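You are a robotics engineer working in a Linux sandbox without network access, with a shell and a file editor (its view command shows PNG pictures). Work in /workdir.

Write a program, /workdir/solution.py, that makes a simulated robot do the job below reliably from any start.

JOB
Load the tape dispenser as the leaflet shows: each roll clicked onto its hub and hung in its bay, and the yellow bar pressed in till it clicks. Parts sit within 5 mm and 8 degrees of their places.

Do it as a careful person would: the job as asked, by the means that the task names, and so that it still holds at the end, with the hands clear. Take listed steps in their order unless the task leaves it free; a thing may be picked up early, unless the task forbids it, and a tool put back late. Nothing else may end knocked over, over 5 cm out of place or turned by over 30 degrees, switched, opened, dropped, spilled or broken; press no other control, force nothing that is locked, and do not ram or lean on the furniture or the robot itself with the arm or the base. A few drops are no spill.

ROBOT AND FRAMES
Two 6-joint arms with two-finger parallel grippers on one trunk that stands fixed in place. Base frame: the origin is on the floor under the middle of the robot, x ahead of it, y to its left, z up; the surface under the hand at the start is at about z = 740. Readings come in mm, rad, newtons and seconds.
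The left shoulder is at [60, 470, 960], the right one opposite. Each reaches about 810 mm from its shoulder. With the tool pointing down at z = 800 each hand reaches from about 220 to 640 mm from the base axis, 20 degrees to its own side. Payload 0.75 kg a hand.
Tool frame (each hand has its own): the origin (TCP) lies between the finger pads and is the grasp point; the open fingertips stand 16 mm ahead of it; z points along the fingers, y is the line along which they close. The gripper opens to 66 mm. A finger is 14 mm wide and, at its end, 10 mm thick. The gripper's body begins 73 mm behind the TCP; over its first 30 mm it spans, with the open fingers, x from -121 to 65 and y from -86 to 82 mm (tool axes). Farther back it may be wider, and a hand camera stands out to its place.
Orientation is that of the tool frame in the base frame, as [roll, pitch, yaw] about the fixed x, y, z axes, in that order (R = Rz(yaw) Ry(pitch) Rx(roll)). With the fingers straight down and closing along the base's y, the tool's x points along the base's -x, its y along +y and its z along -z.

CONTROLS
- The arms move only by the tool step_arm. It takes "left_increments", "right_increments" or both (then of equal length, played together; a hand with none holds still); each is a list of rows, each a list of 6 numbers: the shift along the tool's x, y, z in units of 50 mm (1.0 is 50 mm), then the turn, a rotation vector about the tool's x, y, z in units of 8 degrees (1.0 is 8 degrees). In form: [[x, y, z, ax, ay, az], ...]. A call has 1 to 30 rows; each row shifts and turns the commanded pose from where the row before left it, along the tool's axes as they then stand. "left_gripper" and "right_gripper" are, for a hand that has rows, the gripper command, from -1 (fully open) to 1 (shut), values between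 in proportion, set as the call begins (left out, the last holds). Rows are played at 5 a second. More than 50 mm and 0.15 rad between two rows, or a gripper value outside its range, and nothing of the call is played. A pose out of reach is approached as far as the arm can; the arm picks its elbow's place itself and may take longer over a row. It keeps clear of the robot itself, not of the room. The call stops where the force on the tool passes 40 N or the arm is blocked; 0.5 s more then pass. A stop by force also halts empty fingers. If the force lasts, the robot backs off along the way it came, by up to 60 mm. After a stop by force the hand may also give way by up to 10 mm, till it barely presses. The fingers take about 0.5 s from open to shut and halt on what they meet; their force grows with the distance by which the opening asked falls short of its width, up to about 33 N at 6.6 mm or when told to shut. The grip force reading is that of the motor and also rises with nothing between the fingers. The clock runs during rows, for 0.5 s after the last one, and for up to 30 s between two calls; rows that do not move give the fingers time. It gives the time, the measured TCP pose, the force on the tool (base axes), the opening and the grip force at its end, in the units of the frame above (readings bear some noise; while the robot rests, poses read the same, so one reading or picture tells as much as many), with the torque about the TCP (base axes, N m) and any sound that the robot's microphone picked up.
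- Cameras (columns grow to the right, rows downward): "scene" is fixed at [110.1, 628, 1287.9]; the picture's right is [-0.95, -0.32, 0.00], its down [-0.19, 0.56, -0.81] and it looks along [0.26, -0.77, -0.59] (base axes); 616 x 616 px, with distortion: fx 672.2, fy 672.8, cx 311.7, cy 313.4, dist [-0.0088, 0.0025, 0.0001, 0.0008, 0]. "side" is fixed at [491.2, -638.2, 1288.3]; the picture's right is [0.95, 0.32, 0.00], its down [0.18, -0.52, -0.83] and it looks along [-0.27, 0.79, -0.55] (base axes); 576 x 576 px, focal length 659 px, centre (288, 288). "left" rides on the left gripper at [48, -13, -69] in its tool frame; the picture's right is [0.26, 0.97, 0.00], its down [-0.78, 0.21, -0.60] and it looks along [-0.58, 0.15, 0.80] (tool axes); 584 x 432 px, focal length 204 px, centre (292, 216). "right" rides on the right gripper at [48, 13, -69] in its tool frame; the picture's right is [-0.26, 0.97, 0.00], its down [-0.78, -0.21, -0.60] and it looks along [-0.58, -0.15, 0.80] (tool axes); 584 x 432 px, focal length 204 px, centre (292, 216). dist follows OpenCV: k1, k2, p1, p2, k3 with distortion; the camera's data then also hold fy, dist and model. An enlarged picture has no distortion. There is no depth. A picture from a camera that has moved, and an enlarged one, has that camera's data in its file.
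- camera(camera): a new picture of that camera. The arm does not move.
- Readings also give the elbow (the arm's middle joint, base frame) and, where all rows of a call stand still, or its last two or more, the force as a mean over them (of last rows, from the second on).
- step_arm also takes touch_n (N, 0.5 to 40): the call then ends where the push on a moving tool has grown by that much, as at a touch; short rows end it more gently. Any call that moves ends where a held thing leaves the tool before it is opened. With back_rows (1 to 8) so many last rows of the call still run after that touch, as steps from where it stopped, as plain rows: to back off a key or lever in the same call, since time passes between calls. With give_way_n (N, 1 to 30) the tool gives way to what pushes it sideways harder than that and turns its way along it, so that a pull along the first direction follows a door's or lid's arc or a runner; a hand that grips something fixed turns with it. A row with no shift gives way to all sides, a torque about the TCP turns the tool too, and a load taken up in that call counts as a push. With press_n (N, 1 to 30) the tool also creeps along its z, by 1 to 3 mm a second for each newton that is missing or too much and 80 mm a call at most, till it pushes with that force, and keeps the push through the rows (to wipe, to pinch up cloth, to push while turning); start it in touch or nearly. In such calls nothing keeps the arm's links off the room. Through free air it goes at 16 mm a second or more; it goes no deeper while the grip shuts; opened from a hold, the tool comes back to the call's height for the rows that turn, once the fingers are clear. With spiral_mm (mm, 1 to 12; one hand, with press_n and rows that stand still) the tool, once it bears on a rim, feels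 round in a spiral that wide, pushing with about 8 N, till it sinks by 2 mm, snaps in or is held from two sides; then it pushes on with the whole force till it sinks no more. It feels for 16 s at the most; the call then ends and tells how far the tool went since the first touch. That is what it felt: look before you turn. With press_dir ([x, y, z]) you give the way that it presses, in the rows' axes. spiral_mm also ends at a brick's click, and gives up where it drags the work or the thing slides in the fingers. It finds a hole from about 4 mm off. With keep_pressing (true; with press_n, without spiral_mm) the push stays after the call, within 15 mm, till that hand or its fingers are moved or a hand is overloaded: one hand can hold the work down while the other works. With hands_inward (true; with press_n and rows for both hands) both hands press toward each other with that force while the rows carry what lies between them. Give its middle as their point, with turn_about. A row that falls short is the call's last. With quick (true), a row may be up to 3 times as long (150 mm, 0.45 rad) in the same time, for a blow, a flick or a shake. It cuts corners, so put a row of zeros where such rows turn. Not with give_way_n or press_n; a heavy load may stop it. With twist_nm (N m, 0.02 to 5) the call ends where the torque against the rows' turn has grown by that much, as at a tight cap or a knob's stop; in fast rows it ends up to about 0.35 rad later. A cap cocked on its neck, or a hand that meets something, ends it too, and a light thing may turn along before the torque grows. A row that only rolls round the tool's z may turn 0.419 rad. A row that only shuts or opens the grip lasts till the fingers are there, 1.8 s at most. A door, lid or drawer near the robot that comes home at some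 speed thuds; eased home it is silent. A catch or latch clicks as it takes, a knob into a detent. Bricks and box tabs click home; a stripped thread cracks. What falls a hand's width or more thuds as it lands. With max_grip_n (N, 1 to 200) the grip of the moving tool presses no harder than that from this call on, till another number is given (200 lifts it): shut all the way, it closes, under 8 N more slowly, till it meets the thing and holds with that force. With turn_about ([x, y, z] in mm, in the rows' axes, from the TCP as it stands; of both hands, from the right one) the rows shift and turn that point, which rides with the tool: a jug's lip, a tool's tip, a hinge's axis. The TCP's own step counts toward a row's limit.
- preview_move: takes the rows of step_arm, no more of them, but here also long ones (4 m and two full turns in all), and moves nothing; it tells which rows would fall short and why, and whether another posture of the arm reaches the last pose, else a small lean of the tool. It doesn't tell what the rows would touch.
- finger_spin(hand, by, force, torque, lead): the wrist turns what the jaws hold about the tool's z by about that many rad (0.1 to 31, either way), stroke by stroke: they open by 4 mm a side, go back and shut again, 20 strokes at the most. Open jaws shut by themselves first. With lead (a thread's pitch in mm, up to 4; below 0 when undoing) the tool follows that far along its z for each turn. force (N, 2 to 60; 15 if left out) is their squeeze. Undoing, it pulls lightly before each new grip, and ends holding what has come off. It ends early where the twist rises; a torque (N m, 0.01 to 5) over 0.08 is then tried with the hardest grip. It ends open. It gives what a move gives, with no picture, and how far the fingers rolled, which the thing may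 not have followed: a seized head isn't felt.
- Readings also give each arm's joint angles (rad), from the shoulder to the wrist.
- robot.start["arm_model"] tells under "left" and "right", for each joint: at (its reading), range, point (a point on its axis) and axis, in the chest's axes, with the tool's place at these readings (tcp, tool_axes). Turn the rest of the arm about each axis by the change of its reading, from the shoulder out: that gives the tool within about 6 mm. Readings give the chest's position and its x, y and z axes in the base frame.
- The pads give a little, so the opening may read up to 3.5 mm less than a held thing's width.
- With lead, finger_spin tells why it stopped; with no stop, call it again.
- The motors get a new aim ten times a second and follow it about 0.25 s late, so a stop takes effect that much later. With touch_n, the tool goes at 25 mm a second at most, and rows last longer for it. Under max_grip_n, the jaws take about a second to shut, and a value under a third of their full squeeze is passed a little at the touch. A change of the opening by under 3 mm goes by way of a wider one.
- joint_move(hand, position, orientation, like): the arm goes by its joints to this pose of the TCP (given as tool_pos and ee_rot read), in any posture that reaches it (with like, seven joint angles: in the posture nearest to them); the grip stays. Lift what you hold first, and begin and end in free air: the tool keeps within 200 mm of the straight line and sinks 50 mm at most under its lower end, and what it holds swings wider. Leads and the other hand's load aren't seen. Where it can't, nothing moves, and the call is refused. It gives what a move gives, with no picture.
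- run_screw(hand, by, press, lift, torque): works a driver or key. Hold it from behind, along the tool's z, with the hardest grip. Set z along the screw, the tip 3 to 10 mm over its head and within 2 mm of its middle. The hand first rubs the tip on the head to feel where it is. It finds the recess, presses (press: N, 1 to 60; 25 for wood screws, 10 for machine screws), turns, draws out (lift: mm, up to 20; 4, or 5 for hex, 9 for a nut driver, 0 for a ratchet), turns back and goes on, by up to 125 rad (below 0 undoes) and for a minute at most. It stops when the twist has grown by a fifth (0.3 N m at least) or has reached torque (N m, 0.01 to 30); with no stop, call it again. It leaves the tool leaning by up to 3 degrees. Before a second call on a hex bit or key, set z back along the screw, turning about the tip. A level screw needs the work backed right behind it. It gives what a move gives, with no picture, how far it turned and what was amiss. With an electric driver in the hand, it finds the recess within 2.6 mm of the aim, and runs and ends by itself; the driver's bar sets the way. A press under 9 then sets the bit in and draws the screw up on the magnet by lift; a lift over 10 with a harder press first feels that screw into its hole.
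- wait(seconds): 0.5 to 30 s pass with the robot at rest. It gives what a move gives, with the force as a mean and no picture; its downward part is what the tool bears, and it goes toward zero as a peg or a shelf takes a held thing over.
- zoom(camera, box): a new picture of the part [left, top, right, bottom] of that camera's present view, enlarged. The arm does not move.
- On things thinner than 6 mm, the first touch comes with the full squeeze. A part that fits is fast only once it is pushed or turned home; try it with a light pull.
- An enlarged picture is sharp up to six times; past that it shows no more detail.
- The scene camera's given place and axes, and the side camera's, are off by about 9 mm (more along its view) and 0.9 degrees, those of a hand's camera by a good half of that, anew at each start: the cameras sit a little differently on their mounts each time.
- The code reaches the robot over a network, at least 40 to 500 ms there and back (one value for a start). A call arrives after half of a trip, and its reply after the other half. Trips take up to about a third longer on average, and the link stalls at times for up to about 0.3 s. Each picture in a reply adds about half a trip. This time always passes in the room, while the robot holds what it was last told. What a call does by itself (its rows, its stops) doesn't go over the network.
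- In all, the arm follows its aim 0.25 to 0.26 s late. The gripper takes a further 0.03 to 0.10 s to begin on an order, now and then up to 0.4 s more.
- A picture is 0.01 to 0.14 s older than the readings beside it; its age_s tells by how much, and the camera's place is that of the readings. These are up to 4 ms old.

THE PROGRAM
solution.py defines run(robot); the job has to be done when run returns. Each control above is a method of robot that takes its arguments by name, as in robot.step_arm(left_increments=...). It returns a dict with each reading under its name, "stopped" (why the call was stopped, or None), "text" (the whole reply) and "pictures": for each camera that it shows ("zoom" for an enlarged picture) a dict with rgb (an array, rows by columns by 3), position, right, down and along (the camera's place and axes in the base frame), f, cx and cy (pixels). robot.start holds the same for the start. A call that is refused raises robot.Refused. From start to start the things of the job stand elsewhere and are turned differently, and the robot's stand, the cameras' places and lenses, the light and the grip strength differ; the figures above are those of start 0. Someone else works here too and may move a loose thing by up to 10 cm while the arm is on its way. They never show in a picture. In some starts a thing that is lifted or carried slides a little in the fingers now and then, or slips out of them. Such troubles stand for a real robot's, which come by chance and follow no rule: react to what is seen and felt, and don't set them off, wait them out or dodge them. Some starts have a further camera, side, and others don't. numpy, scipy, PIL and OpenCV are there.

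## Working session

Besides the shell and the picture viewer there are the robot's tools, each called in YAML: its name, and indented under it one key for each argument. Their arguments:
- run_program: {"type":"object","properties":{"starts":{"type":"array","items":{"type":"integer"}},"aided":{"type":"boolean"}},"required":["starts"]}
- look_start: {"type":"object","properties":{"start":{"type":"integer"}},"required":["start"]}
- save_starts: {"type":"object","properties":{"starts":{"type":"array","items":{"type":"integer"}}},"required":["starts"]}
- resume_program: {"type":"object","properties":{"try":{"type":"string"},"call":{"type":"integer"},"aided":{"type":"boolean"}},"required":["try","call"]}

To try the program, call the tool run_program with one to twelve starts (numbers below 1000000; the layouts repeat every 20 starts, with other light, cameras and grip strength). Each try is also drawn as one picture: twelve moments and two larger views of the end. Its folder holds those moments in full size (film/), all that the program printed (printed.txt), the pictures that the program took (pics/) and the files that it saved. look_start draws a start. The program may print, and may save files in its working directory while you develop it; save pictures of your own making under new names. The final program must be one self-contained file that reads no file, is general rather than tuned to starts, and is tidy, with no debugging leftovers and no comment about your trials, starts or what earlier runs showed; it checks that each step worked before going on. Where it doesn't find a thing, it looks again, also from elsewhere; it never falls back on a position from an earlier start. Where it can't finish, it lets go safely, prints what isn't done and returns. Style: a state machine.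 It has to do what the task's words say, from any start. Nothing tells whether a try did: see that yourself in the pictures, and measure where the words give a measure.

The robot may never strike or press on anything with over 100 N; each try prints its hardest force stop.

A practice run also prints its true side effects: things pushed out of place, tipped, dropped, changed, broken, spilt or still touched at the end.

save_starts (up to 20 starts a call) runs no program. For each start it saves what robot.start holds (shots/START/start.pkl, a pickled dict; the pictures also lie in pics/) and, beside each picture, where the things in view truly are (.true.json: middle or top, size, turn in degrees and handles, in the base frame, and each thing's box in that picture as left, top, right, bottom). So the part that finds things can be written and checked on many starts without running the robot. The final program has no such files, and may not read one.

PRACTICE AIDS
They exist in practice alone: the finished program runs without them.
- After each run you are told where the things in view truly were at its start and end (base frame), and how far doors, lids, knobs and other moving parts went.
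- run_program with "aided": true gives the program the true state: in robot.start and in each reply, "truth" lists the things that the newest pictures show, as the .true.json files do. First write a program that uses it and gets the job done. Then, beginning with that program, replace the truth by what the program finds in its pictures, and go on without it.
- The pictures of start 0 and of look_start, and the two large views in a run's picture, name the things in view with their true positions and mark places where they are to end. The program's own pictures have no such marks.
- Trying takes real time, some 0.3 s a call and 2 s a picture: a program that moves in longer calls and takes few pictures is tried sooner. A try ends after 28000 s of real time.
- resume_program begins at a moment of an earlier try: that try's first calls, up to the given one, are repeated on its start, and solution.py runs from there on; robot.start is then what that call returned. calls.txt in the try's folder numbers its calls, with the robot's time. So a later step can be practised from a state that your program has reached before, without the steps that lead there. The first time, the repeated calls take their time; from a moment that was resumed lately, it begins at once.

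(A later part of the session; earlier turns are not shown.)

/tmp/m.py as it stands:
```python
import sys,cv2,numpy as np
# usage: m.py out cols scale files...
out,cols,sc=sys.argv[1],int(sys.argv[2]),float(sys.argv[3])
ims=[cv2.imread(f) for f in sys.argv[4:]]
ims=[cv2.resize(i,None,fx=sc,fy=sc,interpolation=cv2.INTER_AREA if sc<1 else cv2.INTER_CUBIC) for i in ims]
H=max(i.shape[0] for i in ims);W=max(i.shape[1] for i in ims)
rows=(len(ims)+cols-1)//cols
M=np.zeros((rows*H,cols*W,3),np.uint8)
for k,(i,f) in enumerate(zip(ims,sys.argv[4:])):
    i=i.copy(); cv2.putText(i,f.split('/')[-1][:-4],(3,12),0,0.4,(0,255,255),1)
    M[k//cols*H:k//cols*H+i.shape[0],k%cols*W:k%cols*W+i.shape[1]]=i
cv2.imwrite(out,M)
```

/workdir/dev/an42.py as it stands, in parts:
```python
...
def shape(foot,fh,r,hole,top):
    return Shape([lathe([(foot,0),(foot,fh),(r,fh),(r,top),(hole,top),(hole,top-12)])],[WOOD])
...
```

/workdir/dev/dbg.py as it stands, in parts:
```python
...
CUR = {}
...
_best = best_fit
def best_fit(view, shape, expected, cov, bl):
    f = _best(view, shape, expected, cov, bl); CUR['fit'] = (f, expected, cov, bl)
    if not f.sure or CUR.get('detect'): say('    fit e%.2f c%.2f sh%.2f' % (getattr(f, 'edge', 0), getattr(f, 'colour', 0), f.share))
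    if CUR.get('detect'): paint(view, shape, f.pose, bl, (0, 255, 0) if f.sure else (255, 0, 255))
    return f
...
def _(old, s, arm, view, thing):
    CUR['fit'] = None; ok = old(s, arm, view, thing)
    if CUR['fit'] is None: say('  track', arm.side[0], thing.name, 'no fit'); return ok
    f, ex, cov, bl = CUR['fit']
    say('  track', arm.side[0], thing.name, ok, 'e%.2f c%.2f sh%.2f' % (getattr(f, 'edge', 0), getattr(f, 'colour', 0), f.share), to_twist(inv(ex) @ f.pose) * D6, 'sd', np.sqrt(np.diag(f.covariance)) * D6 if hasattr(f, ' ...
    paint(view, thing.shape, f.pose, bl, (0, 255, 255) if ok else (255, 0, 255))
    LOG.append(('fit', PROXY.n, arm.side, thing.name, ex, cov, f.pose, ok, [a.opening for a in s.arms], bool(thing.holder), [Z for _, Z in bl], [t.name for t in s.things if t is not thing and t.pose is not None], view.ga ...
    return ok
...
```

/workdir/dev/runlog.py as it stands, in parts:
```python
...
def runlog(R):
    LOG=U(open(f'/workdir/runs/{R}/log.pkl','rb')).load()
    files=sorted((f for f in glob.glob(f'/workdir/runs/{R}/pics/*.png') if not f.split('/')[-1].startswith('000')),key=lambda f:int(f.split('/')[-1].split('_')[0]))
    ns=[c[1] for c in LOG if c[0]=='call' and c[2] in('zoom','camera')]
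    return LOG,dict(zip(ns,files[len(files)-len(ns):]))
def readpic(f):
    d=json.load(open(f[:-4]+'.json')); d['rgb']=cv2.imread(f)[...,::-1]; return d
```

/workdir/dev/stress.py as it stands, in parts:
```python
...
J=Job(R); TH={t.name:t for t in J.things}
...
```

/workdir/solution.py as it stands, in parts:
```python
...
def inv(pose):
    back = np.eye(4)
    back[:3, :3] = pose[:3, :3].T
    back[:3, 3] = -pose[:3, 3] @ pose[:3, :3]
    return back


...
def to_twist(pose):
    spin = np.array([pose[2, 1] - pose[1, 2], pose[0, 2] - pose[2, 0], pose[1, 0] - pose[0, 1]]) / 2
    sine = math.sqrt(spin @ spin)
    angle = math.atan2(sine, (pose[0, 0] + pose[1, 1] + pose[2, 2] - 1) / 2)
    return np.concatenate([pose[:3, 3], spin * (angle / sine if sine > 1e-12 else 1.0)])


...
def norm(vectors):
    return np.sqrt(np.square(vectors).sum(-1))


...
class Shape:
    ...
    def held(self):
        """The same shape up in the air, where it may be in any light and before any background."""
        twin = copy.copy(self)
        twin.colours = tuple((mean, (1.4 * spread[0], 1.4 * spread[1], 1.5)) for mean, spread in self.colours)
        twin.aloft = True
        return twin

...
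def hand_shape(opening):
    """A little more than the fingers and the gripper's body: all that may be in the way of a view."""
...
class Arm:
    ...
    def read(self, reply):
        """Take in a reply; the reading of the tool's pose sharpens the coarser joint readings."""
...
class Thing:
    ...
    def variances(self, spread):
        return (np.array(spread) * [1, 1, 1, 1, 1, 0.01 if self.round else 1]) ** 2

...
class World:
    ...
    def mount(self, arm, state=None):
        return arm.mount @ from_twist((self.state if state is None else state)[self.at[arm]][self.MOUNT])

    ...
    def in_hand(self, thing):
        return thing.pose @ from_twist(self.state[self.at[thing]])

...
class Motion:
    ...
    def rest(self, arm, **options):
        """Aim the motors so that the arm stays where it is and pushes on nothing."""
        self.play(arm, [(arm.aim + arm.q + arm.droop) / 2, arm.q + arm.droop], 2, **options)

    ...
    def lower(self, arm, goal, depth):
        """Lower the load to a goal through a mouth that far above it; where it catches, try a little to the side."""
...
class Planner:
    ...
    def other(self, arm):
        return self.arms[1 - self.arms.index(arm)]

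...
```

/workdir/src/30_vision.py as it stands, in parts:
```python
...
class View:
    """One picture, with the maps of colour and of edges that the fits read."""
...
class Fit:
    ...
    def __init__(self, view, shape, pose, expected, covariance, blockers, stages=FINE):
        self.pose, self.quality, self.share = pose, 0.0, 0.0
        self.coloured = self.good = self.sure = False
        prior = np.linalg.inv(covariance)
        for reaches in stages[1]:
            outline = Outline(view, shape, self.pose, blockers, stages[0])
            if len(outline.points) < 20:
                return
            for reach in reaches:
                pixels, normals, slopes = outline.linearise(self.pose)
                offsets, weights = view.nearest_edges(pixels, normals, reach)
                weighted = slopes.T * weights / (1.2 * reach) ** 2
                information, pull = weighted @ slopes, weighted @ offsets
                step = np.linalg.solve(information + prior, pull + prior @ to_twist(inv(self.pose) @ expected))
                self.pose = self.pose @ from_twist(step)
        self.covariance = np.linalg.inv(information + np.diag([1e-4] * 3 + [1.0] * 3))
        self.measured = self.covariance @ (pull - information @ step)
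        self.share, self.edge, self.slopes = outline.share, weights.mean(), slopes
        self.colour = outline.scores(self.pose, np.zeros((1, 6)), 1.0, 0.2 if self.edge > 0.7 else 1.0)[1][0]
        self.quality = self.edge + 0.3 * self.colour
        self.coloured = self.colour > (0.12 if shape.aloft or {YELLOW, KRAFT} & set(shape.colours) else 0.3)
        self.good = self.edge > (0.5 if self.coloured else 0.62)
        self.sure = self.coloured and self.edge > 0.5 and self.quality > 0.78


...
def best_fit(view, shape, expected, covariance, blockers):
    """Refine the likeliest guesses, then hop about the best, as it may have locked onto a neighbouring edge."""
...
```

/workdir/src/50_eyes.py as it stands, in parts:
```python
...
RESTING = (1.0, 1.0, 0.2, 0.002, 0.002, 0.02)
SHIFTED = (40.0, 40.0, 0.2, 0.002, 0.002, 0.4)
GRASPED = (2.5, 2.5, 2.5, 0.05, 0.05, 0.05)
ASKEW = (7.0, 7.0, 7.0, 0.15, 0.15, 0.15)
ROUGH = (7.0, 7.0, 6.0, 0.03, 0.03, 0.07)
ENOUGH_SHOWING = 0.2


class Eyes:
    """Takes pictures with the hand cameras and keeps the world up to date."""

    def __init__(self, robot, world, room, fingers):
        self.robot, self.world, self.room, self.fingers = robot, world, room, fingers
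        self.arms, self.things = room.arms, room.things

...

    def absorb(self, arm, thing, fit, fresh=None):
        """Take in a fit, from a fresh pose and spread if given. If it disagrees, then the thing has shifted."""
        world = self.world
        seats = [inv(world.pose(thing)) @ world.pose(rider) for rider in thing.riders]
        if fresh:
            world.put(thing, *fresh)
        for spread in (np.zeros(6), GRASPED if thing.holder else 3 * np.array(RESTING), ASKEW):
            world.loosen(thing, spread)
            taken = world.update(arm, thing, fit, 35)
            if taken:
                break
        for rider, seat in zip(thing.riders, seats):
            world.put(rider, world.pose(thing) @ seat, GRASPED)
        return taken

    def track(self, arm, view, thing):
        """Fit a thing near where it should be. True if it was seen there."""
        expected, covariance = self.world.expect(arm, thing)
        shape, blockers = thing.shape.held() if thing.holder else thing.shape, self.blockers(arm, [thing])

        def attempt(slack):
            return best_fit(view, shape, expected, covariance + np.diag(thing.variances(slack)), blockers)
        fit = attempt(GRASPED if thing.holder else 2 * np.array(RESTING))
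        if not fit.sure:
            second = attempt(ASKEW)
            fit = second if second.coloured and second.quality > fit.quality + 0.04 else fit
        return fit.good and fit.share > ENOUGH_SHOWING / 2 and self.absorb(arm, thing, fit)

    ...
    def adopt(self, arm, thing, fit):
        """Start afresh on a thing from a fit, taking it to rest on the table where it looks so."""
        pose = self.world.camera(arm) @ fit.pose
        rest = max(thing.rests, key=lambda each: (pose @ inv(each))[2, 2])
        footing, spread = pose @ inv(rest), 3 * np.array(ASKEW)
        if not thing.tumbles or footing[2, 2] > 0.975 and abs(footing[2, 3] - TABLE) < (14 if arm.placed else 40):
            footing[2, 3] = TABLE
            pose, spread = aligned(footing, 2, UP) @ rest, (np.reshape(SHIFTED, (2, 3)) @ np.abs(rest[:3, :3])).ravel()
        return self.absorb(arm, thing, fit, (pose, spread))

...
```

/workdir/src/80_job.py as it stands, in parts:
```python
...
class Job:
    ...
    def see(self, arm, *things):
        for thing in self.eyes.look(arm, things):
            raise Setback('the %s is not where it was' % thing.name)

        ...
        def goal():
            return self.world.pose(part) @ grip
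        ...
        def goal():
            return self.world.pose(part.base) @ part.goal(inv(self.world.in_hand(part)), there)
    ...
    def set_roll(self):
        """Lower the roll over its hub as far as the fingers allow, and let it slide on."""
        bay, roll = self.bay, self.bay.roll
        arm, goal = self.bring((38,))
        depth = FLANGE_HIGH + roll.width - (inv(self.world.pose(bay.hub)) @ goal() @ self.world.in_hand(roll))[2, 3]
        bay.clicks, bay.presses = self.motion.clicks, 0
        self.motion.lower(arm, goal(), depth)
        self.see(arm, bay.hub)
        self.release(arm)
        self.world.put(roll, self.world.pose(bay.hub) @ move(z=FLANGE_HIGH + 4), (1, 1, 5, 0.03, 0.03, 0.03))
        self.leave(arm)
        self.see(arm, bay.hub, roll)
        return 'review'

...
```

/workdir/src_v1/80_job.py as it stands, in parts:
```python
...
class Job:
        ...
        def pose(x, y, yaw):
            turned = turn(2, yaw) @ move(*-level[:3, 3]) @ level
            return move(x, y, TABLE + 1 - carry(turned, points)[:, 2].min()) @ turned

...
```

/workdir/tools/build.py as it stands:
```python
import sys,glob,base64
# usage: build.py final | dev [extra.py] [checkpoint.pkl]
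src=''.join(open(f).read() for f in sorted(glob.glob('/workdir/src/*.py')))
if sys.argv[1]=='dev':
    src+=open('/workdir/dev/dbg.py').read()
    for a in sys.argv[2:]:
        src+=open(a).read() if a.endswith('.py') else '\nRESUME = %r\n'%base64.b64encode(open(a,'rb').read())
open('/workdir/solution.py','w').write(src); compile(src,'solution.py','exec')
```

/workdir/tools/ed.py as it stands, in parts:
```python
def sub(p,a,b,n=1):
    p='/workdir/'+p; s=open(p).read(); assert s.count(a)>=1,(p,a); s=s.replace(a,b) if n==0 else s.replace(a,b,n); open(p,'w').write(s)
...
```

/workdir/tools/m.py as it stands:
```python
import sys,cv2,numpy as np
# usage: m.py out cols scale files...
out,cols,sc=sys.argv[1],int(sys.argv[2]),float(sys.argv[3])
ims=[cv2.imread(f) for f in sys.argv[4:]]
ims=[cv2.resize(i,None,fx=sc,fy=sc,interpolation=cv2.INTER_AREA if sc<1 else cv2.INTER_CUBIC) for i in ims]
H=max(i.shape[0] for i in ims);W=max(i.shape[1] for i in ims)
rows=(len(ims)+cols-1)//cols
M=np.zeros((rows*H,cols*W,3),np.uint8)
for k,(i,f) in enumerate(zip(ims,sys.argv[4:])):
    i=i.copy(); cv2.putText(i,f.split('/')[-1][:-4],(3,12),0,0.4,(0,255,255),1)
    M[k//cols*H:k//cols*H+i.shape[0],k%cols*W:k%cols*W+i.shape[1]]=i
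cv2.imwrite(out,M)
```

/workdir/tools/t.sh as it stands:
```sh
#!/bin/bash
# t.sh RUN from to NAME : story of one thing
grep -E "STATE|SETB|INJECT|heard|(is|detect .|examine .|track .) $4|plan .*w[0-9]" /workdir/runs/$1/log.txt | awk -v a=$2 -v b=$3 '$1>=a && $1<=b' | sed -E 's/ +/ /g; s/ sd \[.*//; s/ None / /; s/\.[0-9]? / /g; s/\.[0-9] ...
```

View /tmp/a.png

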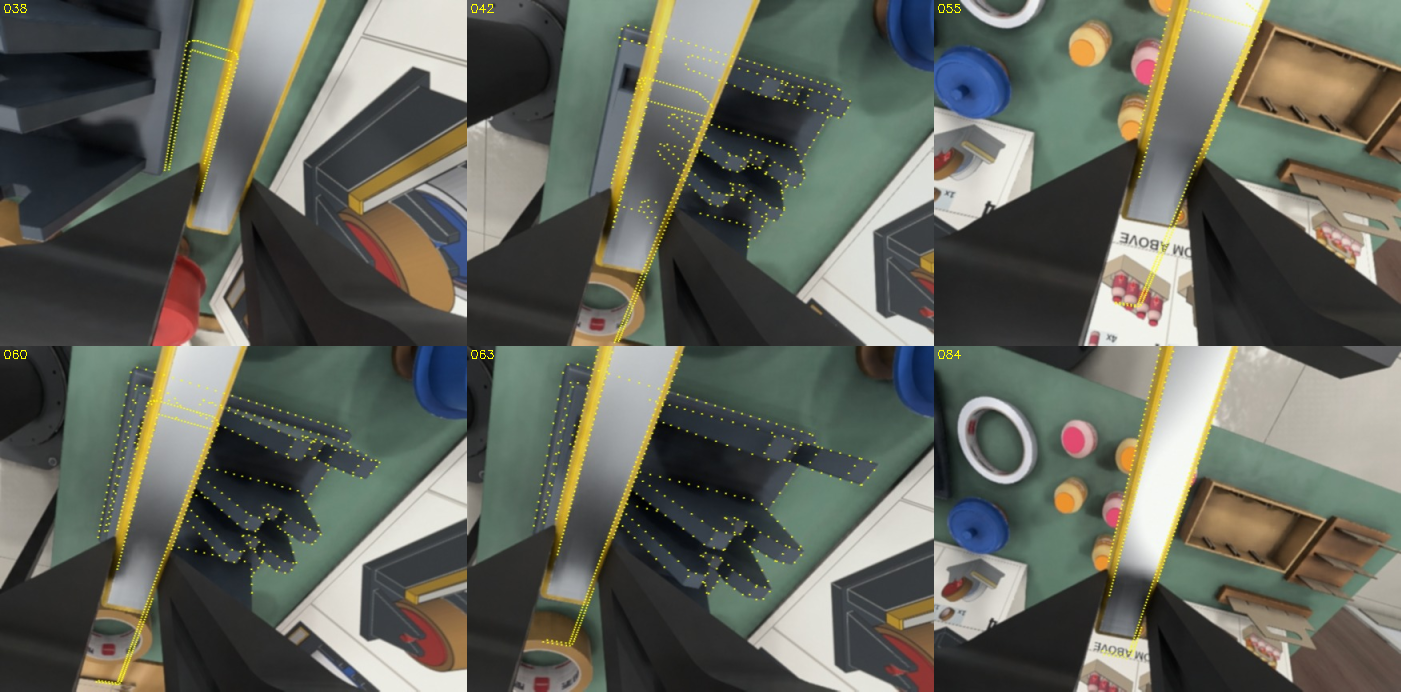

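```bash
cd /workdir; cp -r src src_v5; cat > /tmp/e.py <<'EOF'
exec(open('/workdir/tools/ed.py').read())
sub('src/30_vision.py',"self.good = self.edge > (0.5 if self.coloured else 0.62)","self.good = self.edge > 0.62 or self.coloured and (self.edge > 0.5 or self.quality > 0.66)")
sub('src/50_eyes.py',"""ROUGH = (7.0, 7.0, 6.0, 0.03, 0.03, 0.07)
ENOUGH_SHOWING = 0.2

""","""ROUGH = (7.0, 7.0, 6.0, 0.03, 0.03, 0.07)
SLID = (16.0, 2.5, 8.0, 0.05, 0.15, 0.05)
ENOUGH_SHOWING = 0.2


def spread_for(pose, spread):
    \"\"\"A spread that is given in the axes of a frame, in the axes of a pose in that frame.\"\"\"
    return (np.reshape(spread, (2, 3)) @ np.abs(pose[:3, :3])).ravel()

""")
sub('src/50_eyes.py',"""    def absorb(self, arm, thing, fit, fresh=None):""","""    def slides(self, thing):
        \"\"\"How far a thing may have slid between the pads, as a list of spreads; empty if it is not held.\"\"\"
        return [spread_for(self.world.in_hand(thing), SLID)] if thing.holder else []

    def absorb(self, arm, thing, fit, fresh=None):""")
sub('src/50_eyes.py',"for spread in (np.zeros(6), GRASPED if thing.holder else 3 * np.array(RESTING), ASKEW):","for spread in (np.zeros(6), GRASPED if thing.holder else 3 * np.array(RESTING), *self.slides(thing), ASKEW):")
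sub('src/50_eyes.py',"""        if not fit.sure:
            second = attempt(ASKEW)
            fit = second if second.coloured and second.quality > fit.quality + 0.04 else fit
""","""        for other in map(attempt, self.slides(thing) + ([] if fit.sure else [ASKEW])):
            fit = other if other.coloured and other.quality > fit.quality + 0.04 else fit
""")
sub('src/50_eyes.py',"(np.reshape(SHIFTED, (2, 3)) @ np.abs(rest[:3, :3])).ravel()","spread_for(rest, SHIFTED)")
sub('src/80_job.py',"""        self.motion.lower(arm, goal(), depth)
        self.see(arm, bay.hub)
""","""        self.motion.lower(arm, goal(), depth)
        if not self.fumbles:
            self.see(arm, bay.hub)
""")
EOF
python /tmp/e.py; python tools/build.py final; awk 'length>120' solution.py; cat dev/ck.py | head -20
cat > dev/slid2.py <<'EOF'
import sys
exec(open('/workdir/dev/stress.py').read().split("if __name__")[0])
np.set_printoptions(precision=1,suppress=True); cv2.setNumThreads(1)
n=0;t0=time.time();tt=0
for r in sys.argv[1:]:
  LOG,pics=runlog(r)
  for e in LOG:
    if e[0]=='fit' and e[9] and e[7]:
        p=readpic(pics[e[1]]); v=View(p,e[12]); t=TH[e[3]]; bl=list(zip([hand_shape(o) for o in e[8]]+[TH[n].shape for n in e[11]],e[10]))
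        arm=J.arms[e[2]=='right']; hold=arm.mount@e[4]
        f=best_fit(v,t.shape.held(),e[4],e[5],bl); t1=time.time()
        g=best_fit(v,t.shape.held(),e[4],np.diag(t.variances(spread_for(hold,SLID)))+np.diag([.3,.3,.3,1e-5,1e-5,1e-5]),bl); tt+=time.time()-t1; n+=1
        d=to_twist(inv(f.pose)@g.pose)*[1,1,1,57,57,57]
        if g.quality>f.quality+0.02 or (norm(d[:3])>3 and g.quality>f.quality-0.03):
            print(r[-2:],e[1],e[3],'e%.2f c%.2f sh%.2f q%.2f'%(f.edge,f.colour,f.share,f.quality),'-> e%.2f c%.2f sh%.2f q%.2f'%(g.edge,g.colour,g.share,g.quality),d,flush=True)
print(n,'fits; extra time each %.1f'%(tt/n))
EOF
(python dev/slid2.py 036_start50 036_start52 036_start53 036_start54 036_start55 036_start56 036_start57 > /tmp/a.txt 2>&1 &
python dev/slid2.py 038_start58 038_start59 038_start60 038_start61 038_start62 038_start64 038_start65 > /tmp/b.txt 2>&1; wait); cat /tmp/a.txt /tmp/b.txt
```

```text
exec(open('/workdir/dev/fake.py').read())
import zlib,io
class Upk(pickle.Unpickler):
    def persistent_load(s,k): return None if k=='robot' else globals()[k]
def load(p): return Upk(io.BytesIO(zlib.decompress(open(p,'rb').read()))).load()[1]
Still running in the background as job /tmp/bash_jobs.1000/83ae8a30626c (pid 7650).
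```

```bash
cat /tmp/a.txt /tmp/b.txt; top -bn1 | head -12
```

```text
54 75 bar e0.73 c0.42 sh0.61 q0.86 -> e0.74 c0.65 sh0.75 q0.93 [-2.3 -5.4 -2.2  5.7  1.  -3.9]
54 87 bar e0.85 c0.41 sh0.54 q0.98 -> e0.84 c0.36 sh0.53 q0.95 [ 1.2 -2.6  2.4 -5.3  0.2  0. ]
59 149 white reel e0.67 c0.47 sh0.94 q0.81 -> e0.61 c0.55 sh0.93 q0.78 [ 1.8  3.   2.6  2.5 -1.1 -0.1]
top - 03:47:17 up 11:16,  0 users,  load average: 3.07, 2.85, 2.21
Tasks: 77 total, 3 running, 74 sleep, 0 d-sleep, 0 stopped, 0 zombie
%Cpu(s): 97.8 us,  2.2 sy,  0.0 ni,  0.0 id,  0.0 wa,  0.0 hi,  0.0 si,  0.0 st 
MiB Mem :   3987.3 total,   3190.4 free,    610.6 used,    430.7 buff/cache     
MiB Swap:      0.0 total,      0.0 free,      0.0 used.   3376.7 avail Mem 

  PID USER      PR  NI    VIRT    RES    SHR S  %CPU  %MEM     TIME+ COMMAND
 7661 agent     20   0  581056 198112  49476 R  96.7   4.9   9:47.73 python3.13
 7662 agent     20   0  548712 165628  49404 R  96.7   4.1   9:41.89 python3.13
  896 root      20   0   41816  24704   5540 S   9.2   0.6   8:02.68 python3.13
    1 root      10 -10   68392  14092   9992 S   0.0   0.3   3:23.36 process_a+
    2 root      20   0       0      0      0 S   0.0   0.0   0:00.01 kthreadd
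```

```bash
cat /tmp/a.txt /tmp/b.txt; cd /workdir; python tools/m.py /tmp/a.png 3 0.8 runs/036_start54/ov/075.jpg runs/036_start54/ov/087.jpg runs/038_start59/ov/149.jpg; N=30 tools/t.sh 036_start54 60 110 bar
```

```text
54 75 bar e0.73 c0.42 sh0.61 q0.86 -> e0.74 c0.65 sh0.75 q0.93 [-2.3 -5.4 -2.2  5.7  1.  -3.9]
54 87 bar e0.85 c0.41 sh0.54 q0.98 -> e0.84 c0.36 sh0.53 q0.95 [ 1.2 -2.6  2.4 -5.3  0.2  0. ]
55 297 kraft reel e0.63 c0.48 sh0.94 q0.78 -> e0.71 c0.56 sh0.91 q0.88 [ 0.8 -1.5  1.4 -1.4 -0.6 -0.1]
193 fits; extra time each 2.3
59 149 white reel e0.67 c0.47 sh0.94 q0.81 -> e0.61 c0.55 sh0.93 q0.78 [ 1.8  3.   2.6  2.5 -1.1 -0.1]
64 319 kraft reel e0.67 c0.50 sh0.64 q0.82 -> e0.70 c0.50 sh0.64 q0.85 [ 0.1  0.1  0.3  0.3 -0.2  0. ]
180 fits; extra time each 2.4
60 track l bar True e0.86 c0.42 sh0.89 [-0 0 0 2 -0 1]
64 track l bar True e0.82 c0.33 sh0.92 [ 0 -0 -1 0 -0 1]
74 is bar left [539 51 820] [ 86 0 106] truth None
75 track l bar True e0.73 c0.41 sh0.60 [ 1 -0 0 -1 -0 0]
75:hand_over 79 track l bar True e0.80 c0.58 sh0.60 [ 0 1 -0 5 0 -0]
83 track r bar True e0.84 c0.42 sh0.61 [ -0 -6 -11 -0 -0 -2]
87 track r bar True e0.85 c0.41 sh0.54 [-2 2 -3 3 -0 -0]
95 is bar right [463 75 941] [ 98 -27 -33] truth None
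96 track r bar True e0.81 c0.36 sh0.46 [1 1 1 3 1 0]
96:set_bar 105 track r bar True e0.85 c0.39 sh0.48 [ 0 -2 0 -3 0 -0]
108 track r bar True e0.85 c0.39 sh0.49 [ 0 0 -0 0 0 0 ]
110 track r bar True e0.87 c0.42 sh0.44 [-0 0 -0 0 0 0]
```

View /tmp/a.png

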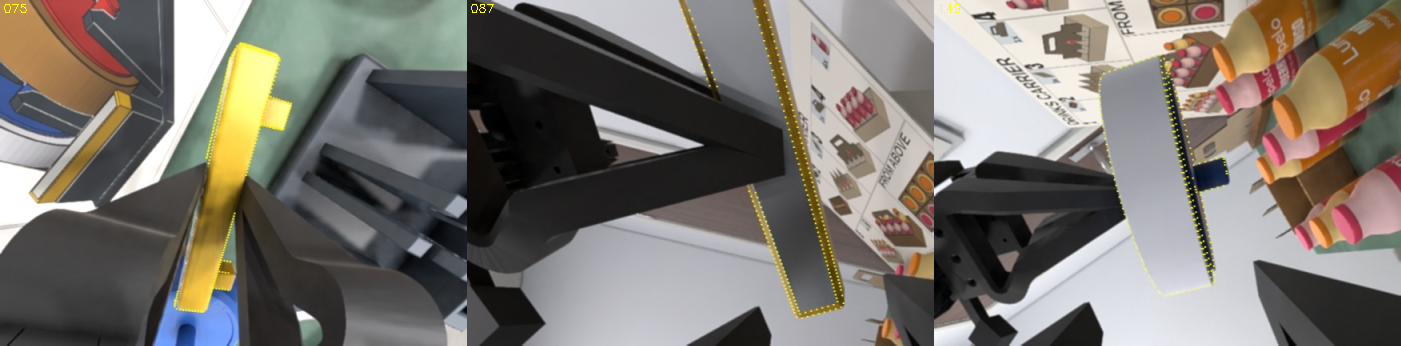

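```bash
cd /workdir; cat > /tmp/e.py <<'EOF'
exec(open('/workdir/tools/ed.py').read())
sub('src/50_eyes.py',"""        for other in map(attempt, self.slides(thing) + ([] if fit.sure else [ASKEW])):
""","""        slacks = [] if fit.sure and thing.round else self.slides(thing)
        for other in map(attempt, slacks if fit.sure else slacks + [ASKEW]):
""")
sub('src/50_eyes.py','''"""Fit a thing near where it should be. True if it was seen there."""''','''"""Fit a thing near where it should be, and more widely if in doubt. True if it was seen there."""''')
sub('dev/dbg.py',"""    f = _best(view, shape, expected, cov, bl); CUR['fit'] = (f, expected, cov, bl)
""","""    f = _best(view, shape, expected, cov, bl)
    if not CUR.get('track') or CUR['fit'] is None or f.coloured and f.quality > CUR['fit'][0].quality + 0.04: CUR['fit'] = (f, expected, cov, bl)
""")
sub('dev/dbg.py',"CUR['fit'] = None; ok = old(s, arm, view, thing)\n","CUR['fit'] = None; CUR['track'] = 1; ok = old(s, arm, view, thing); CUR['track'] = 0\n")
sub('dev/dbg.py',"if not f.sure or CUR.get('detect'):","if not f.sure and CUR['fit'][0] is f or CUR.get('detect'):")
EOF
python /tmp/e.py; sed -n '/def track/,/def look/p' src/50_eyes.py; python tools/build.py dev
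```

```text
    def track(self, arm, view, thing):
        """Fit a thing near where it should be, and more widely if in doubt. True if it was seen there."""
        expected, covariance = self.world.expect(arm, thing)
        shape, blockers = thing.shape.held() if thing.holder else thing.shape, self.blockers(arm, [thing])

        def attempt(slack):
            return best_fit(view, shape, expected, covariance + np.diag(thing.variances(slack)), blockers)
        fit = attempt(GRASPED if thing.holder else 2 * np.array(RESTING))
        slacks = [] if fit.sure and thing.round else self.slides(thing)
        for other in map(attempt, slacks if fit.sure else slacks + [ASKEW]):
            fit = other if other.coloured and other.quality > fit.quality + 0.04 else fit
        return fit.good and fit.share > ENOUGH_SHOWING / 2 and self.absorb(arm, thing, fit)

    def look(self, arm, things):
```

run_program:
  starts: [70,71,72,73,74,75,76,77,78,79,80,81]

```text
start 70: the program ran to its end; ended at 741 s after 379 calls; force stops 0; side effects: none; picture: runs/041_start70/film.png
truly, at the start (base frame, mm): tape dispenser middle [424.0, 110.0, 785.0], turned -90.0 degrees; narrow hub middle [515.0, 250.0, 793.0], turned -90.0 degrees; wide hub middle [515.0, -30.0, 799.0], turned -90.0 degrees; double-sided tape roll middle [385.0, 273.0, 752.0], turned -73.0 degrees; kraft tape roll middle [382.0, -50.0, 758.0], turned 49.0 degrees; tape rest bar middle [549.0, 101.0, 753.0], turned -98.0 degrees; mango drink middle [432.0, 379.0, 782.0], turned -20.0 degrees; strawberry drink middle [362.0, 379.0, 782.0], turned -20.0 degrees; strawberry drink middle [432.0, 447.0, 782.0], turned -55.0 degrees; mango drink middle [502.0, 447.0, 782.0], turned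 15.0 degrees; mango drink middle [362.0, 447.0, 782.0], turned -90.0 degrees; leaflet middle [680.0, 188.0, 873.0], turned -90.0 degrees; kraft snack box lid lip middle [345.0, -222.0, 744.0], turned to 12.0 degrees (shut 90.0, open 0.0); kraft snack box left lid corner flap middle [254.0, -222.0, 743.0], turned to -0.0 degrees (shut 90.0, open 0.0); kraft snack box right lid corner flap middle [436.0, -222.0, 743.0], turned to -0.0 degrees (shut 90.0, open 0.0); mango drink middle [432.0, 515.0, 782.0], turned -55.0 degrees
truly, at the end (base frame, mm): tape dispenser middle [424.0, 110.0, 785.0], turned -90.0 degrees; narrow hub middle [443.0, 146.0, 812.0], turned -180.0 degrees; wide hub middle [442.0, 78.0, 812.0], turned 0.0 degrees; double-sided tape roll middle [443.0, 144.0, 812.0], turned -180.0 degrees; kraft tape roll middle [442.0, 80.0, 812.0], turned 180.0 degrees; tape rest bar middle [360.0, 110.0, 807.0], turned -90.0 degrees; strawberry drink middle [362.0, 379.0, 782.0], turned -20.0 degrees; mango drink middle [362.0, 447.0, 782.0], turned -90.0 degrees; mango drink middle [432.0, 379.0, 782.0], turned -20.0 degrees; strawberry drink middle [432.0, 447.0, 782.0], turned -55.0 degrees; strawberry drink middle [362.0, 515.0, 782.0], turned -90.0 degrees; kraft snack box back wall middle [345.0, -386.0, 740.0], turned to -0.0 degrees (shut 90.0, open 0.0); mango drink middle [432.0, 515.0, 782.0], turned -55.0 degrees; kraft snack box middle [345.0, -475.0, 740.0], turned 0.0 degrees; kraft snack box left back corner flap middle [261.0, -390.0, 740.0], turned to 0.0 degrees (shut 90.0, open 0.0); kraft snack box left back tongue middle [230.0, -436.0, 750.0], turned to -0.0 degrees (shut 65.0, open 0.0)
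truly, parts that move: kraft snack box lid lip turns from 90 (shut) to 0 (open) degrees: 12 at the start, 12 to 12 on the way, 12 at the end; kraft snack box left lid corner flap turns from 90 (shut) to 0 (open) degrees: -0 at the start, -0 to -0 on the way, -0 at the end; kraft snack box right lid corner flap turns from 90 (shut) to 0 (open) degrees: -0 at the start, -0 to -0 on the way, -0 at the end; kraft snack box left lid tongue turns from 36 (shut) to 0 (open) degrees: -0 at the start, -0 to -0 on the way, -0 at the end; kraft snack box back wall turns from 90 (shut) to 0 (open) degrees: -0 at the start, -0 to -0 on the way, -0 at the end; kraft snack box left back corner flap turns from 90 (shut) to 0 (open) degrees: 0 at the start, 0 to 0 on the way, 0 at the end; kraft snack box left back tongue turns from 65 (shut) to 0 (open) degrees: -0 at the start, -0 to -0 on the way, -0 at the end; kraft snack box right back corner flap turns from 90 (shut) to 0 (open) degrees: 0 at the start, 0 to 0 on the way, 0 at the end
Setback: the kraft roll has been moved.
The dispenser is loaded.

start 71: the program ran to its end; ended at 628 s after 356 calls; force stops 0; side effects: none; picture: runs/041_start71/film.png
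truly, at the start (base frame, mm): tape dispenser middle [371.0, 71.0, 785.0], turned -89.0 degrees; narrow hub middle [465.0, 200.0, 793.0], turned -90.0 degrees; wide hub middle [465.0, -80.0, 799.0], turned -90.0 degrees; double-sided tape roll middle [349.0, 217.0, 752.0], turned -90.0 degrees; kraft tape roll middle [328.0, -110.0, 758.0], turned 57.0 degrees; tape rest bar middle [479.0, 48.0, 753.0], turned -89.0 degrees; kraft snack box right lid corner flap middle [386.0, -272.0, 743.0], turned to -0.0 degrees (shut 90.0, open 0.0); kraft snack box lid lip middle [295.0, -272.0, 744.0], turned to 12.0 degrees (shut 90.0, open 0.0); kraft snack box right lid tongue middle [387.0, -308.0, 744.0], turned to -0.0 degrees (shut 36.0, open 0.0); kraft snack box right lid skirt middle [385.0, -345.0, 743.0], turned to 12.0 degrees (shut 90.0, open 0.0); kraft snack box lid middle [295.0, -345.0, 740.0], turned to -0.0 degrees (shut 90.0, open 0.0); kraft snack box left lid corner flap middle [204.0, -272.0, 743.0], turned to -0.0 degrees (shut 90.0, open 0.0); strawberry drink middle [312.0, 329.0, 782.0], turned -20.0 degrees; mango drink middle [382.0, 329.0, 782.0], turned -20.0 degrees; leaflet middle [630.0, 53.0, 873.0], turned -90.0 degrees; kraft snack box left lid skirt middle [206.0, -345.0, 743.0], turned to 12.0 degrees (shut 90.0, open 0.0)
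truly, at the end (base frame, mm): tape dispenser middle [371.0, 71.0, 785.0], turned -89.0 degrees; narrow hub middle [388.0, 109.0, 812.0], turned -179.0 degrees; wide hub middle [389.0, 40.0, 812.0], turned -179.0 degrees; double-sided tape roll middle [389.0, 108.0, 812.0], turned -179.0 degrees; kraft tape roll middle [389.0, 41.0, 812.0], turned -179.0 degrees; tape rest bar middle [307.0, 70.0, 807.0], turned -89.0 degrees; mango drink middle [312.0, 397.0, 782.0], turned -90.0 degrees; strawberry drink middle [382.0, 397.0, 782.0], turned -55.0 degrees; strawberry drink middle [312.0, 465.0, 782.0], turned -90.0 degrees; strawberry drink middle [312.0, 329.0, 782.0], turned -20.0 degrees; mango drink middle [382.0, 465.0, 782.0], turned -55.0 degrees; mango drink middle [382.0, 329.0, 782.0], turned -20.0 degrees; mango drink middle [452.0, 397.0, 782.0], turned 15.0 degrees; strawberry drink middle [452.0, 465.0, 782.0], turned 15.0 degrees; kraft snack box right lid skirt middle [385.0, -345.0, 743.0], turned to 12.0 degrees (shut 90.0, open 0.0); kraft snack box back wall middle [295.0, -436.0, 740.0], turned to -0.0 degrees (shut 90.0, open 0.0)
truly, parts that move: kraft snack box right lid corner flap turns from 90 (shut) to 0 (open) degrees: -0 at the start, -0 to -0 on the way, -0 at the end; kraft snack box lid lip turns from 90 (shut) to 0 (open) degrees: 12 at the start, 12 to 12 on the way, 12 at the end; kraft snack box right lid tongue turns from 36 (shut) to 0 (open) degrees: -0 at the start, -0 to -0 on the way, -0 at the end; kraft snack box right lid skirt turns from 90 (shut) to 0 (open) degrees: 12 at the start, 12 to 12 on the way, 12 at the end; kraft snack box lid turns from 90 (shut) to 0 (open) degrees: -0 at the start, -0 to -0 on the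 way, -0 at the end; kraft snack box left lid corner flap turns from 90 (shut) to 0 (open) degrees: -0 at the start, -0 to -0 on the way, -0 at the end; kraft snack box left lid skirt turns from 90 (shut) to 0 (open) degrees: 12 at the start, 12 to 12 on the way, 12 at the end; kraft snack box back wall turns from 90 (shut) to 0 (open) degrees: -0 at the start, -0 to -0 on the way, -0 at the end
The dispenser is loaded.

start 72: the program ran to its end; ended at 741 s after 367 calls; force stops 0; side effects: none; picture: runs/041_start72/film.png
truly, at the start (base frame, mm): tape dispenser middle [319.0, 73.0, 785.0], turned -2.0 degrees; narrow hub middle [465.0, 200.0, 793.0], turned -90.0 degrees; wide hub middle [465.0, -80.0, 799.0], turned -90.0 degrees; double-sided tape roll middle [358.0, 233.0, 752.0], turned -91.0 degrees; kraft tape roll middle [345.0, -112.0, 758.0], turned -81.0 degrees; tape rest bar middle [419.0, 65.0, 753.0], turned -83.0 degrees; strawberry drink middle [312.0, 329.0, 782.0], turned -20.0 degrees; kraft snack box lid lip middle [295.0, -272.0, 744.0], turned to 12.0 degrees (shut 90.0, open 0.0); mango drink middle [382.0, 329.0, 782.0], turned -20.0 degrees; kraft snack box right lid corner flap middle [386.0, -272.0, 743.0], turned to -0.0 degrees (shut 90.0, open 0.0); kraft snack box left lid corner flap middle [204.0, -272.0, 743.0], turned to -0.0 degrees (shut 90.0, open 0.0); kraft snack box right lid tongue middle [387.0, -308.0, 744.0], turned to -0.0 degrees (shut 36.0, open 0.0); kraft snack box left lid tongue middle [203.0, -308.0, 744.0], turned to -0.0 degrees (shut 36.0, open 0.0); kraft snack box lid middle [295.0, -345.0, 740.0], turned to -0.0 degrees (shut 90.0, open 0.0); mango drink middle [312.0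, 397.0, 782.0], turned -90.0 degrees; kraft snack box right lid skirt middle [384.0, -346.0, 743.0], turned to 12.0 degrees (shut 90.0, open 0.0)
truly, at the end (base frame, mm): tape dispenser middle [319.0, 73.0, 785.0], turned -2.0 degrees; narrow hub middle [283.0, 93.0, 812.0], turned -92.0 degrees; wide hub middle [349.0, 90.0, 812.0], turned 88.0 degrees; double-sided tape roll middle [284.0, 93.0, 812.0], turned -92.0 degrees; kraft tape roll middle [348.0, 90.0, 812.0], turned 88.0 degrees; tape rest bar middle [316.0, 9.0, 807.0], turned -2.0 degrees; mango drink middle [312.0, 397.0, 782.0], turned -90.0 degrees; strawberry drink middle [382.0, 397.0, 782.0], turned -55.0 degrees; strawberry drink middle [312.0, 465.0, 782.0], turned -90.0 degrees; mango drink middle [382.0, 465.0, 782.0], turned -55.0 degrees; strawberry drink middle [312.0, 329.0, 782.0], turned -20.0 degrees; mango drink middle [382.0, 329.0, 782.0], turned -20.0 degrees; mango drink middle [452.0, 397.0, 782.0], turned 15.0 degrees; strawberry drink middle [452.0, 465.0, 782.0], turned 15.0 degrees; kraft snack box right lid skirt middle [384.0, -346.0, 743.0], turned to 12.0 degrees (shut 90.0, open 0.0); kraft snack box right back corner flap middle [379.0, -440.0, 740.0], turned to 0.0 degrees (shut 90.0, open 0.0)
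truly, parts that move: kraft snack box lid lip turns from 90 (shut) to 0 (open) degrees: 12 at the start, 12 to 12 on the way, 12 at the end; kraft snack box right lid corner flap turns from 90 (shut) to 0 (open) degrees: -0 at the start, -0 to -0 on the way, -0 at the end; kraft snack box left lid corner flap turns from 90 (shut) to 0 (open) degrees: -0 at the start, -0 to -0 on the way, -0 at the end; kraft snack box right lid tongue turns from 36 (shut) to 0 (open) degrees: -0 at the start, -0 to -0 on the way, -0 at the end; kraft snack box left lid tongue turns from 36 (shut) to 0 (open) degrees: -0 at the start, -0 to -0 on the way, -0 at the end; kraft snack box lid turns from 90 (shut) to 0 (open) degrees: -0 at the start, -0 to -0 on the way, -0 at the end; kraft snack box right lid skirt turns from 90 (shut) to 0 (open) degrees: 12 at the start, 12 to 12 on the way, 12 at the end; kraft snack box right back corner flap turns from 90 (shut) to 0 (open) degrees: 0 at the start, 0 to 0 on the way, 0 at the end
Setback: the kraft roll slipped from the right hand.
The dispenser is loaded.

start 73: the program ran to its end; ended at 655 s after 351 calls; force stops 0; side effects: none; picture: runs/041_start73/film.png
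truly, at the start (base frame, mm): tape dispenser middle [444.0, 57.0, 785.0], turned -93.0 degrees; narrow hub middle [515.0, 200.0, 793.0], turned -90.0 degrees; wide hub middle [515.0, -80.0, 799.0], turned -90.0 degrees; double-sided tape roll middle [395.0, 217.0, 752.0], turned 7.0 degrees; kraft tape roll middle [373.0, -109.0, 758.0], turned -160.0 degrees; tape rest bar middle [552.0, 60.0, 753.0], turned -90.0 degrees; kraft snack box lid lip middle [345.0, -272.0, 744.0], turned to 12.0 degrees (shut 90.0, open 0.0); kraft snack box left lid corner flap middle [254.0, -272.0, 743.0], turned to -0.0 degrees (shut 90.0, open 0.0); kraft snack box right lid corner flap middle [436.0, -272.0, 743.0], turned to -0.0 degrees (shut 90.0, open 0.0); kraft snack box left lid tongue middle [253.0, -308.0, 744.0], turned to -0.0 degrees (shut 36.0, open 0.0); kraft snack box right lid tongue middle [437.0, -308.0, 744.0], turned to -0.0 degrees (shut 36.0, open 0.0); kraft snack box lid middle [345.0, -345.0, 740.0], turned to -0.0 degrees (shut 90.0, open 0.0); strawberry drink middle [362.0, 329.0, 782.0], turned -20.0 degrees; kraft snack box left lid skirt middle [256.0, -346.0, 743.0], turned to 12.0 degrees (shut 90.0, open 0.0); kraft snack box right lid skirt middle [434.0, -346.0, 743.0], turned to 12.0 degrees (shut 90.0, open 0.0); mango drink middle [432.0, 329.0, 782.0], turned -20.0 degrees
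truly, at the end (base frame, mm): tape dispenser middle [444.0, 58.0, 785.0], turned -93.0 degrees; narrow hub middle [464.0, 93.0, 812.0], turned -3.0 degrees; wide hub middle [460.0, 26.0, 812.0], turned -3.0 degrees; double-sided tape roll middle [464.0, 91.0, 812.0], turned 177.0 degrees; kraft tape roll middle [460.0, 27.0, 812.0], turned -3.0 degrees; tape rest bar middle [380.0, 61.0, 807.0], turned -93.0 degrees; mango drink middle [362.0, 397.0, 782.0], turned -90.0 degrees; strawberry drink middle [362.0, 465.0, 782.0], turned -90.0 degrees; strawberry drink middle [362.0, 329.0, 782.0], turned -20.0 degrees; strawberry drink middle [432.0, 397.0, 782.0], turned -55.0 degrees; mango drink middle [432.0, 465.0, 782.0], turned -55.0 degrees; mango drink middle [432.0, 329.0, 782.0], turned -20.0 degrees; kraft snack box back wall middle [345.0, -436.0, 740.0], turned to -0.0 degrees (shut 90.0, open 0.0); kraft snack box lid middle [345.0, -345.0, 740.0], turned to -0.0 degrees (shut 90.0, open 0.0); mango drink middle [502.0, 397.0, 782.0], turned 15.0 degrees; kraft snack box left back corner flap middle [261.0, -440.0, 740.0], turned to 0.0 degrees (shut 90.0, open 0.0)
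truly, parts that move: kraft snack box lid lip turns from 90 (shut) to 0 (open) degrees: 12 at the start, 12 to 12 on the way, 12 at the end; kraft snack box left lid corner flap turns from 90 (shut) to 0 (open) degrees: -0 at the start, -0 to -0 on the way, -0 at the end; kraft snack box right lid corner flap turns from 90 (shut) to 0 (open) degrees: -0 at the start, -0 to -0 on the way, -0 at the end; kraft snack box left lid tongue turns from 36 (shut) to 0 (open) degrees: -0 at the start, -0 to -0 on the way, -0 at the end; kraft snack box right lid tongue turns from 36 (shut) to 0 (open) degrees: -0 at the start, -0 to -0 on the way, -0 at the end; kraft snack box lid turns from 90 (shut) to 0 (open) degrees: -0 at the start, -0 to -0 on the way, -0 at the end; kraft snack box left lid skirt turns from 90 (shut) to 0 (open) degrees: 12 at the start, 12 to 12 on the way, 12 at the end; kraft snack box right lid skirt turns from 90 (shut) to 0 (open) degrees: 12 at the start, 12 to 12 on the way, 12 at the end
The dispenser is loaded.

start 74: the program ran to its end; ended at 686 s after 363 calls; force stops 0; side effects: none; picture: runs/041_start74/film.png
truly, at the start (base frame, mm): tape dispenser middle [425.0, 6.0, 785.0], turned -86.0 degrees; narrow hub middle [515.0, 150.0, 793.0], turned -90.0 degrees; wide hub middle [515.0, -130.0, 799.0], turned -90.0 degrees; double-sided tape roll middle [385.0, 162.0, 752.0], turned -156.0 degrees; kraft tape roll middle [390.0, -220.0, 758.0], turned -90.0 degrees; tape rest bar middle [551.0, -5.0, 753.0], turned -90.0 degrees; kraft drinks carrier middle [405.0, 550.0, 765.0], turned -90.0 degrees; strawberry drink middle [362.0, 415.0, 782.0], turned -90.0 degrees; kraft snack box lid lip middle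 [345.0, -322.0, 744.0], turned to 12.0 degrees (shut 90.0, open 0.0); kraft snack box left lid corner flap middle [254.0, -322.0, 743.0], turned to -0.0 degrees (shut 90.0, open 0.0); mango drink middle [432.0, 415.0, 782.0], turned -55.0 degrees; kraft snack box left lid tongue middle [253.0, -358.0, 744.0], turned to -0.0 degrees (shut 36.0, open 0.0); leaflet middle [671.0, 550.0, 873.0], turned -90.0 degrees; kraft snack box right lid corner flap middle [436.0, -322.0, 743.0], turned to -0.0 degrees (shut 90.0, open 0.0); strawberry drink middle [502.0, 415.0, 782.0], turned 15.0 degrees; kraft snack box right lid tongue middle [437.0, -358.0, 744.0], turned to -0.0 degrees (shut 36.0, open 0.0)
truly, at the end (base frame, mm): tape dispenser middle [425.0, 6.0, 785.0], turned -86.0 degrees; narrow hub middle [440.0, 45.0, 812.0], turned -176.0 degrees; wide hub middle [446.0, -25.0, 812.0], turned 4.0 degrees; double-sided tape roll middle [440.0, 43.0, 812.0], turned 4.0 degrees; kraft tape roll middle [446.0, -23.0, 812.0], turned 4.0 degrees; tape rest bar middle [361.0, 1.0, 807.0], turned -86.0 degrees; strawberry drink middle [362.0, 415.0, 782.0], turned -90.0 degrees; mango drink middle [362.0, 347.0, 782.0], turned -90.0 degrees; mango drink middle [432.0, 415.0, 782.0], turned -55.0 degrees; strawberry drink middle [432.0, 347.0, 782.0], turned -55.0 degrees; strawberry drink middle [362.0, 279.0, 782.0], turned -20.0 degrees; kraft snack box lid middle [345.0, -395.0, 740.0], turned to -0.0 degrees (shut 90.0, open 0.0); mango drink middle [432.0, 279.0, 782.0], turned -20.0 degrees; kraft snack box lid lip middle [345.0, -322.0, 744.0], turned to 12.0 degrees (shut 90.0, open 0.0); strawberry drink middle [502.0, 415.0, 782.0], turned 15.0 degrees; kraft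 snack box left lid skirt middle [256.0, -396.0, 743.0], turned to 12.0 degrees (shut 90.0, open 0.0)
truly, parts that move: kraft snack box lid lip turns from 90 (shut) to 0 (open) degrees: 12 at the start, 12 to 12 on the way, 12 at the end; kraft snack box left lid corner flap turns from 90 (shut) to 0 (open) degrees: -0 at the start, -0 to -0 on the way, -0 at the end; kraft snack box left lid tongue turns from 36 (shut) to 0 (open) degrees: -0 at the start, -0 to -0 on the way, -0 at the end; kraft snack box right lid corner flap turns from 90 (shut) to 0 (open) degrees: -0 at the start, -0 to -0 on the way, -0 at the end; kraft snack box right lid tongue turns from 36 (shut) to 0 (open) degrees: -0 at the start, -0 to -0 on the way, -0 at the end; kraft snack box lid turns from 90 (shut) to 0 (open) degrees: -0 at the start, -0 to -0 on the way, -0 at the end; kraft snack box left lid skirt turns from 90 (shut) to 0 (open) degrees: 12 at the start, 12 to 12 on the way, 12 at the end; kraft snack box right lid skirt turns from 90 (shut) to 0 (open) degrees: 12 at the start, 12 to 12 on the way, 12 at the end
Setback: the white roll is not where it was.
The dispenser is loaded.

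start 75: the program ran to its end; ended at 638 s after 368 calls; force stops 0; side effects: none; picture: runs/041_start75/film.png
truly, at the start (base frame, mm): tape dispenser middle [494.0, 172.0, 785.0], turned -93.0 degrees; narrow hub middle [565.0, 300.0, 793.0], turned -90.0 degrees; wide hub middle [565.0, 20.0, 799.0], turned -90.0 degrees; double-sided tape roll middle [423.0, 333.0, 752.0], turned -89.0 degrees; kraft tape roll middle [440.0, -15.0, 758.0], turned -164.0 degrees; tape rest bar middle [602.0, 160.0, 753.0], turned -90.0 degrees; kraft snack box lid lip middle [395.0, -172.0, 744.0], turned to 12.0 degrees (shut 90.0, open 0.0); kraft snack box left lid corner flap middle [304.0, -172.0, 743.0], turned to -0.0 degrees (shut 90.0, open 0.0); kraft snack box right lid corner flap middle [486.0, -172.0, 743.0], turned to -0.0 degrees (shut 90.0, open 0.0); kraft snack box left lid tongue middle [303.0, -208.0, 744.0], turned to -0.0 degrees (shut 36.0, open 0.0); kraft snack box lid middle [395.0, -245.0, 740.0], turned to -0.0 degrees (shut 90.0, open 0.0); kraft snack box right lid tongue middle [487.0, -208.0, 744.0], turned to -0.0 degrees (shut 36.0, open 0.0); kraft snack box left lid skirt middle [306.0, -246.0, 743.0], turned to 12.0 degrees (shut 90.0, open 0.0); kraft snack box right lid skirt middle [484.0, -246.0, 743.0], turned to 12.0 degrees (shut 90.0, open 0.0); strawberry drink middle [412.0, 429.0, 782.0], turned -20.0 degrees; mango drink middle [482.0, 429.0, 782.0], turned -20.0 degrees
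truly, at the end (base frame, mm): tape dispenser middle [494.0, 172.0, 785.0], turned -93.0 degrees; narrow hub middle [513.0, 206.0, 812.0], turned 177.0 degrees; wide hub middle [510.0, 142.0, 812.0], turned -2.0 degrees; double-sided tape roll middle [513.0, 205.0, 812.0], turned -3.0 degrees; kraft tape roll middle [510.0, 143.0, 812.0], turned -2.0 degrees; tape rest bar middle [430.0, 175.0, 807.0], turned -93.0 degrees; strawberry drink middle [412.0, 429.0, 782.0], turned -20.0 degrees; mango drink middle [412.0, 497.0, 782.0], turned -90.0 degrees; kraft snack box left back tongue middle [279.0, -386.0, 750.0], turned to -0.0 degrees (shut 65.0, open 0.0); kraft snack box left wall middle [296.0, -425.0, 747.0], turned to 12.0 degrees (shut 90.0, open 0.0); mango drink middle [482.0, 429.0, 782.0], turned -20.0 degrees; kraft snack box left front tongue middle [279.0, -464.0, 750.0], turned to -0.0 degrees (shut 65.0, open 0.0); kraft snack box left back corner flap middle [311.0, -340.0, 740.0], turned to 0.0 degrees (shut 90.0, open 0.0); kraft snack box middle [395.0, -425.0, 740.0], turned 0.0 degrees; kraft snack box back wall middle [395.0, -336.0, 740.0], turned to -0.0 degrees (shut 90.0, open 0.0); strawberry drink middle [482.0, 497.0, 782.0], turned -55.0 degrees
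truly, parts that move: kraft snack box lid lip turns from 90 (shut) to 0 (open) degrees: 12 at the start, 12 to 12 on the way, 12 at the end; kraft snack box left lid corner flap turns from 90 (shut) to 0 (open) degrees: -0 at the start, -0 to -0 on the way, -0 at the end; kraft snack box right lid corner flap turns from 90 (shut) to 0 (open) degrees: -0 at the start, -0 to -0 on the way, -0 at the end; kraft snack box left lid tongue turns from 36 (shut) to 0 (open) degrees: -0 at the start, -0 to -0 on the way, -0 at the end; kraft snack box lid turns from 90 (shut) to 0 (open) degrees: -0 at the start, -0 to -0 on the way, -0 at the end; kraft snack box right lid tongue turns from 36 (shut) to 0 (open) degrees: -0 at the start, -0 to -0 on the way, -0 at the end; kraft snack box left lid skirt turns from 90 (shut) to 0 (open) degrees: 12 at the start, 12 to 12 on the way, 12 at the end; kraft snack box right lid skirt turns from 90 (shut) to 0 (open) degrees: 12 at the start, 12 to 12 on the way, 12 at the end
The dispenser is loaded.

start 76: the program ran to its end; ended at 691 s after 362 calls; force stops 0; side effects: none; picture: runs/041_start76/film.png
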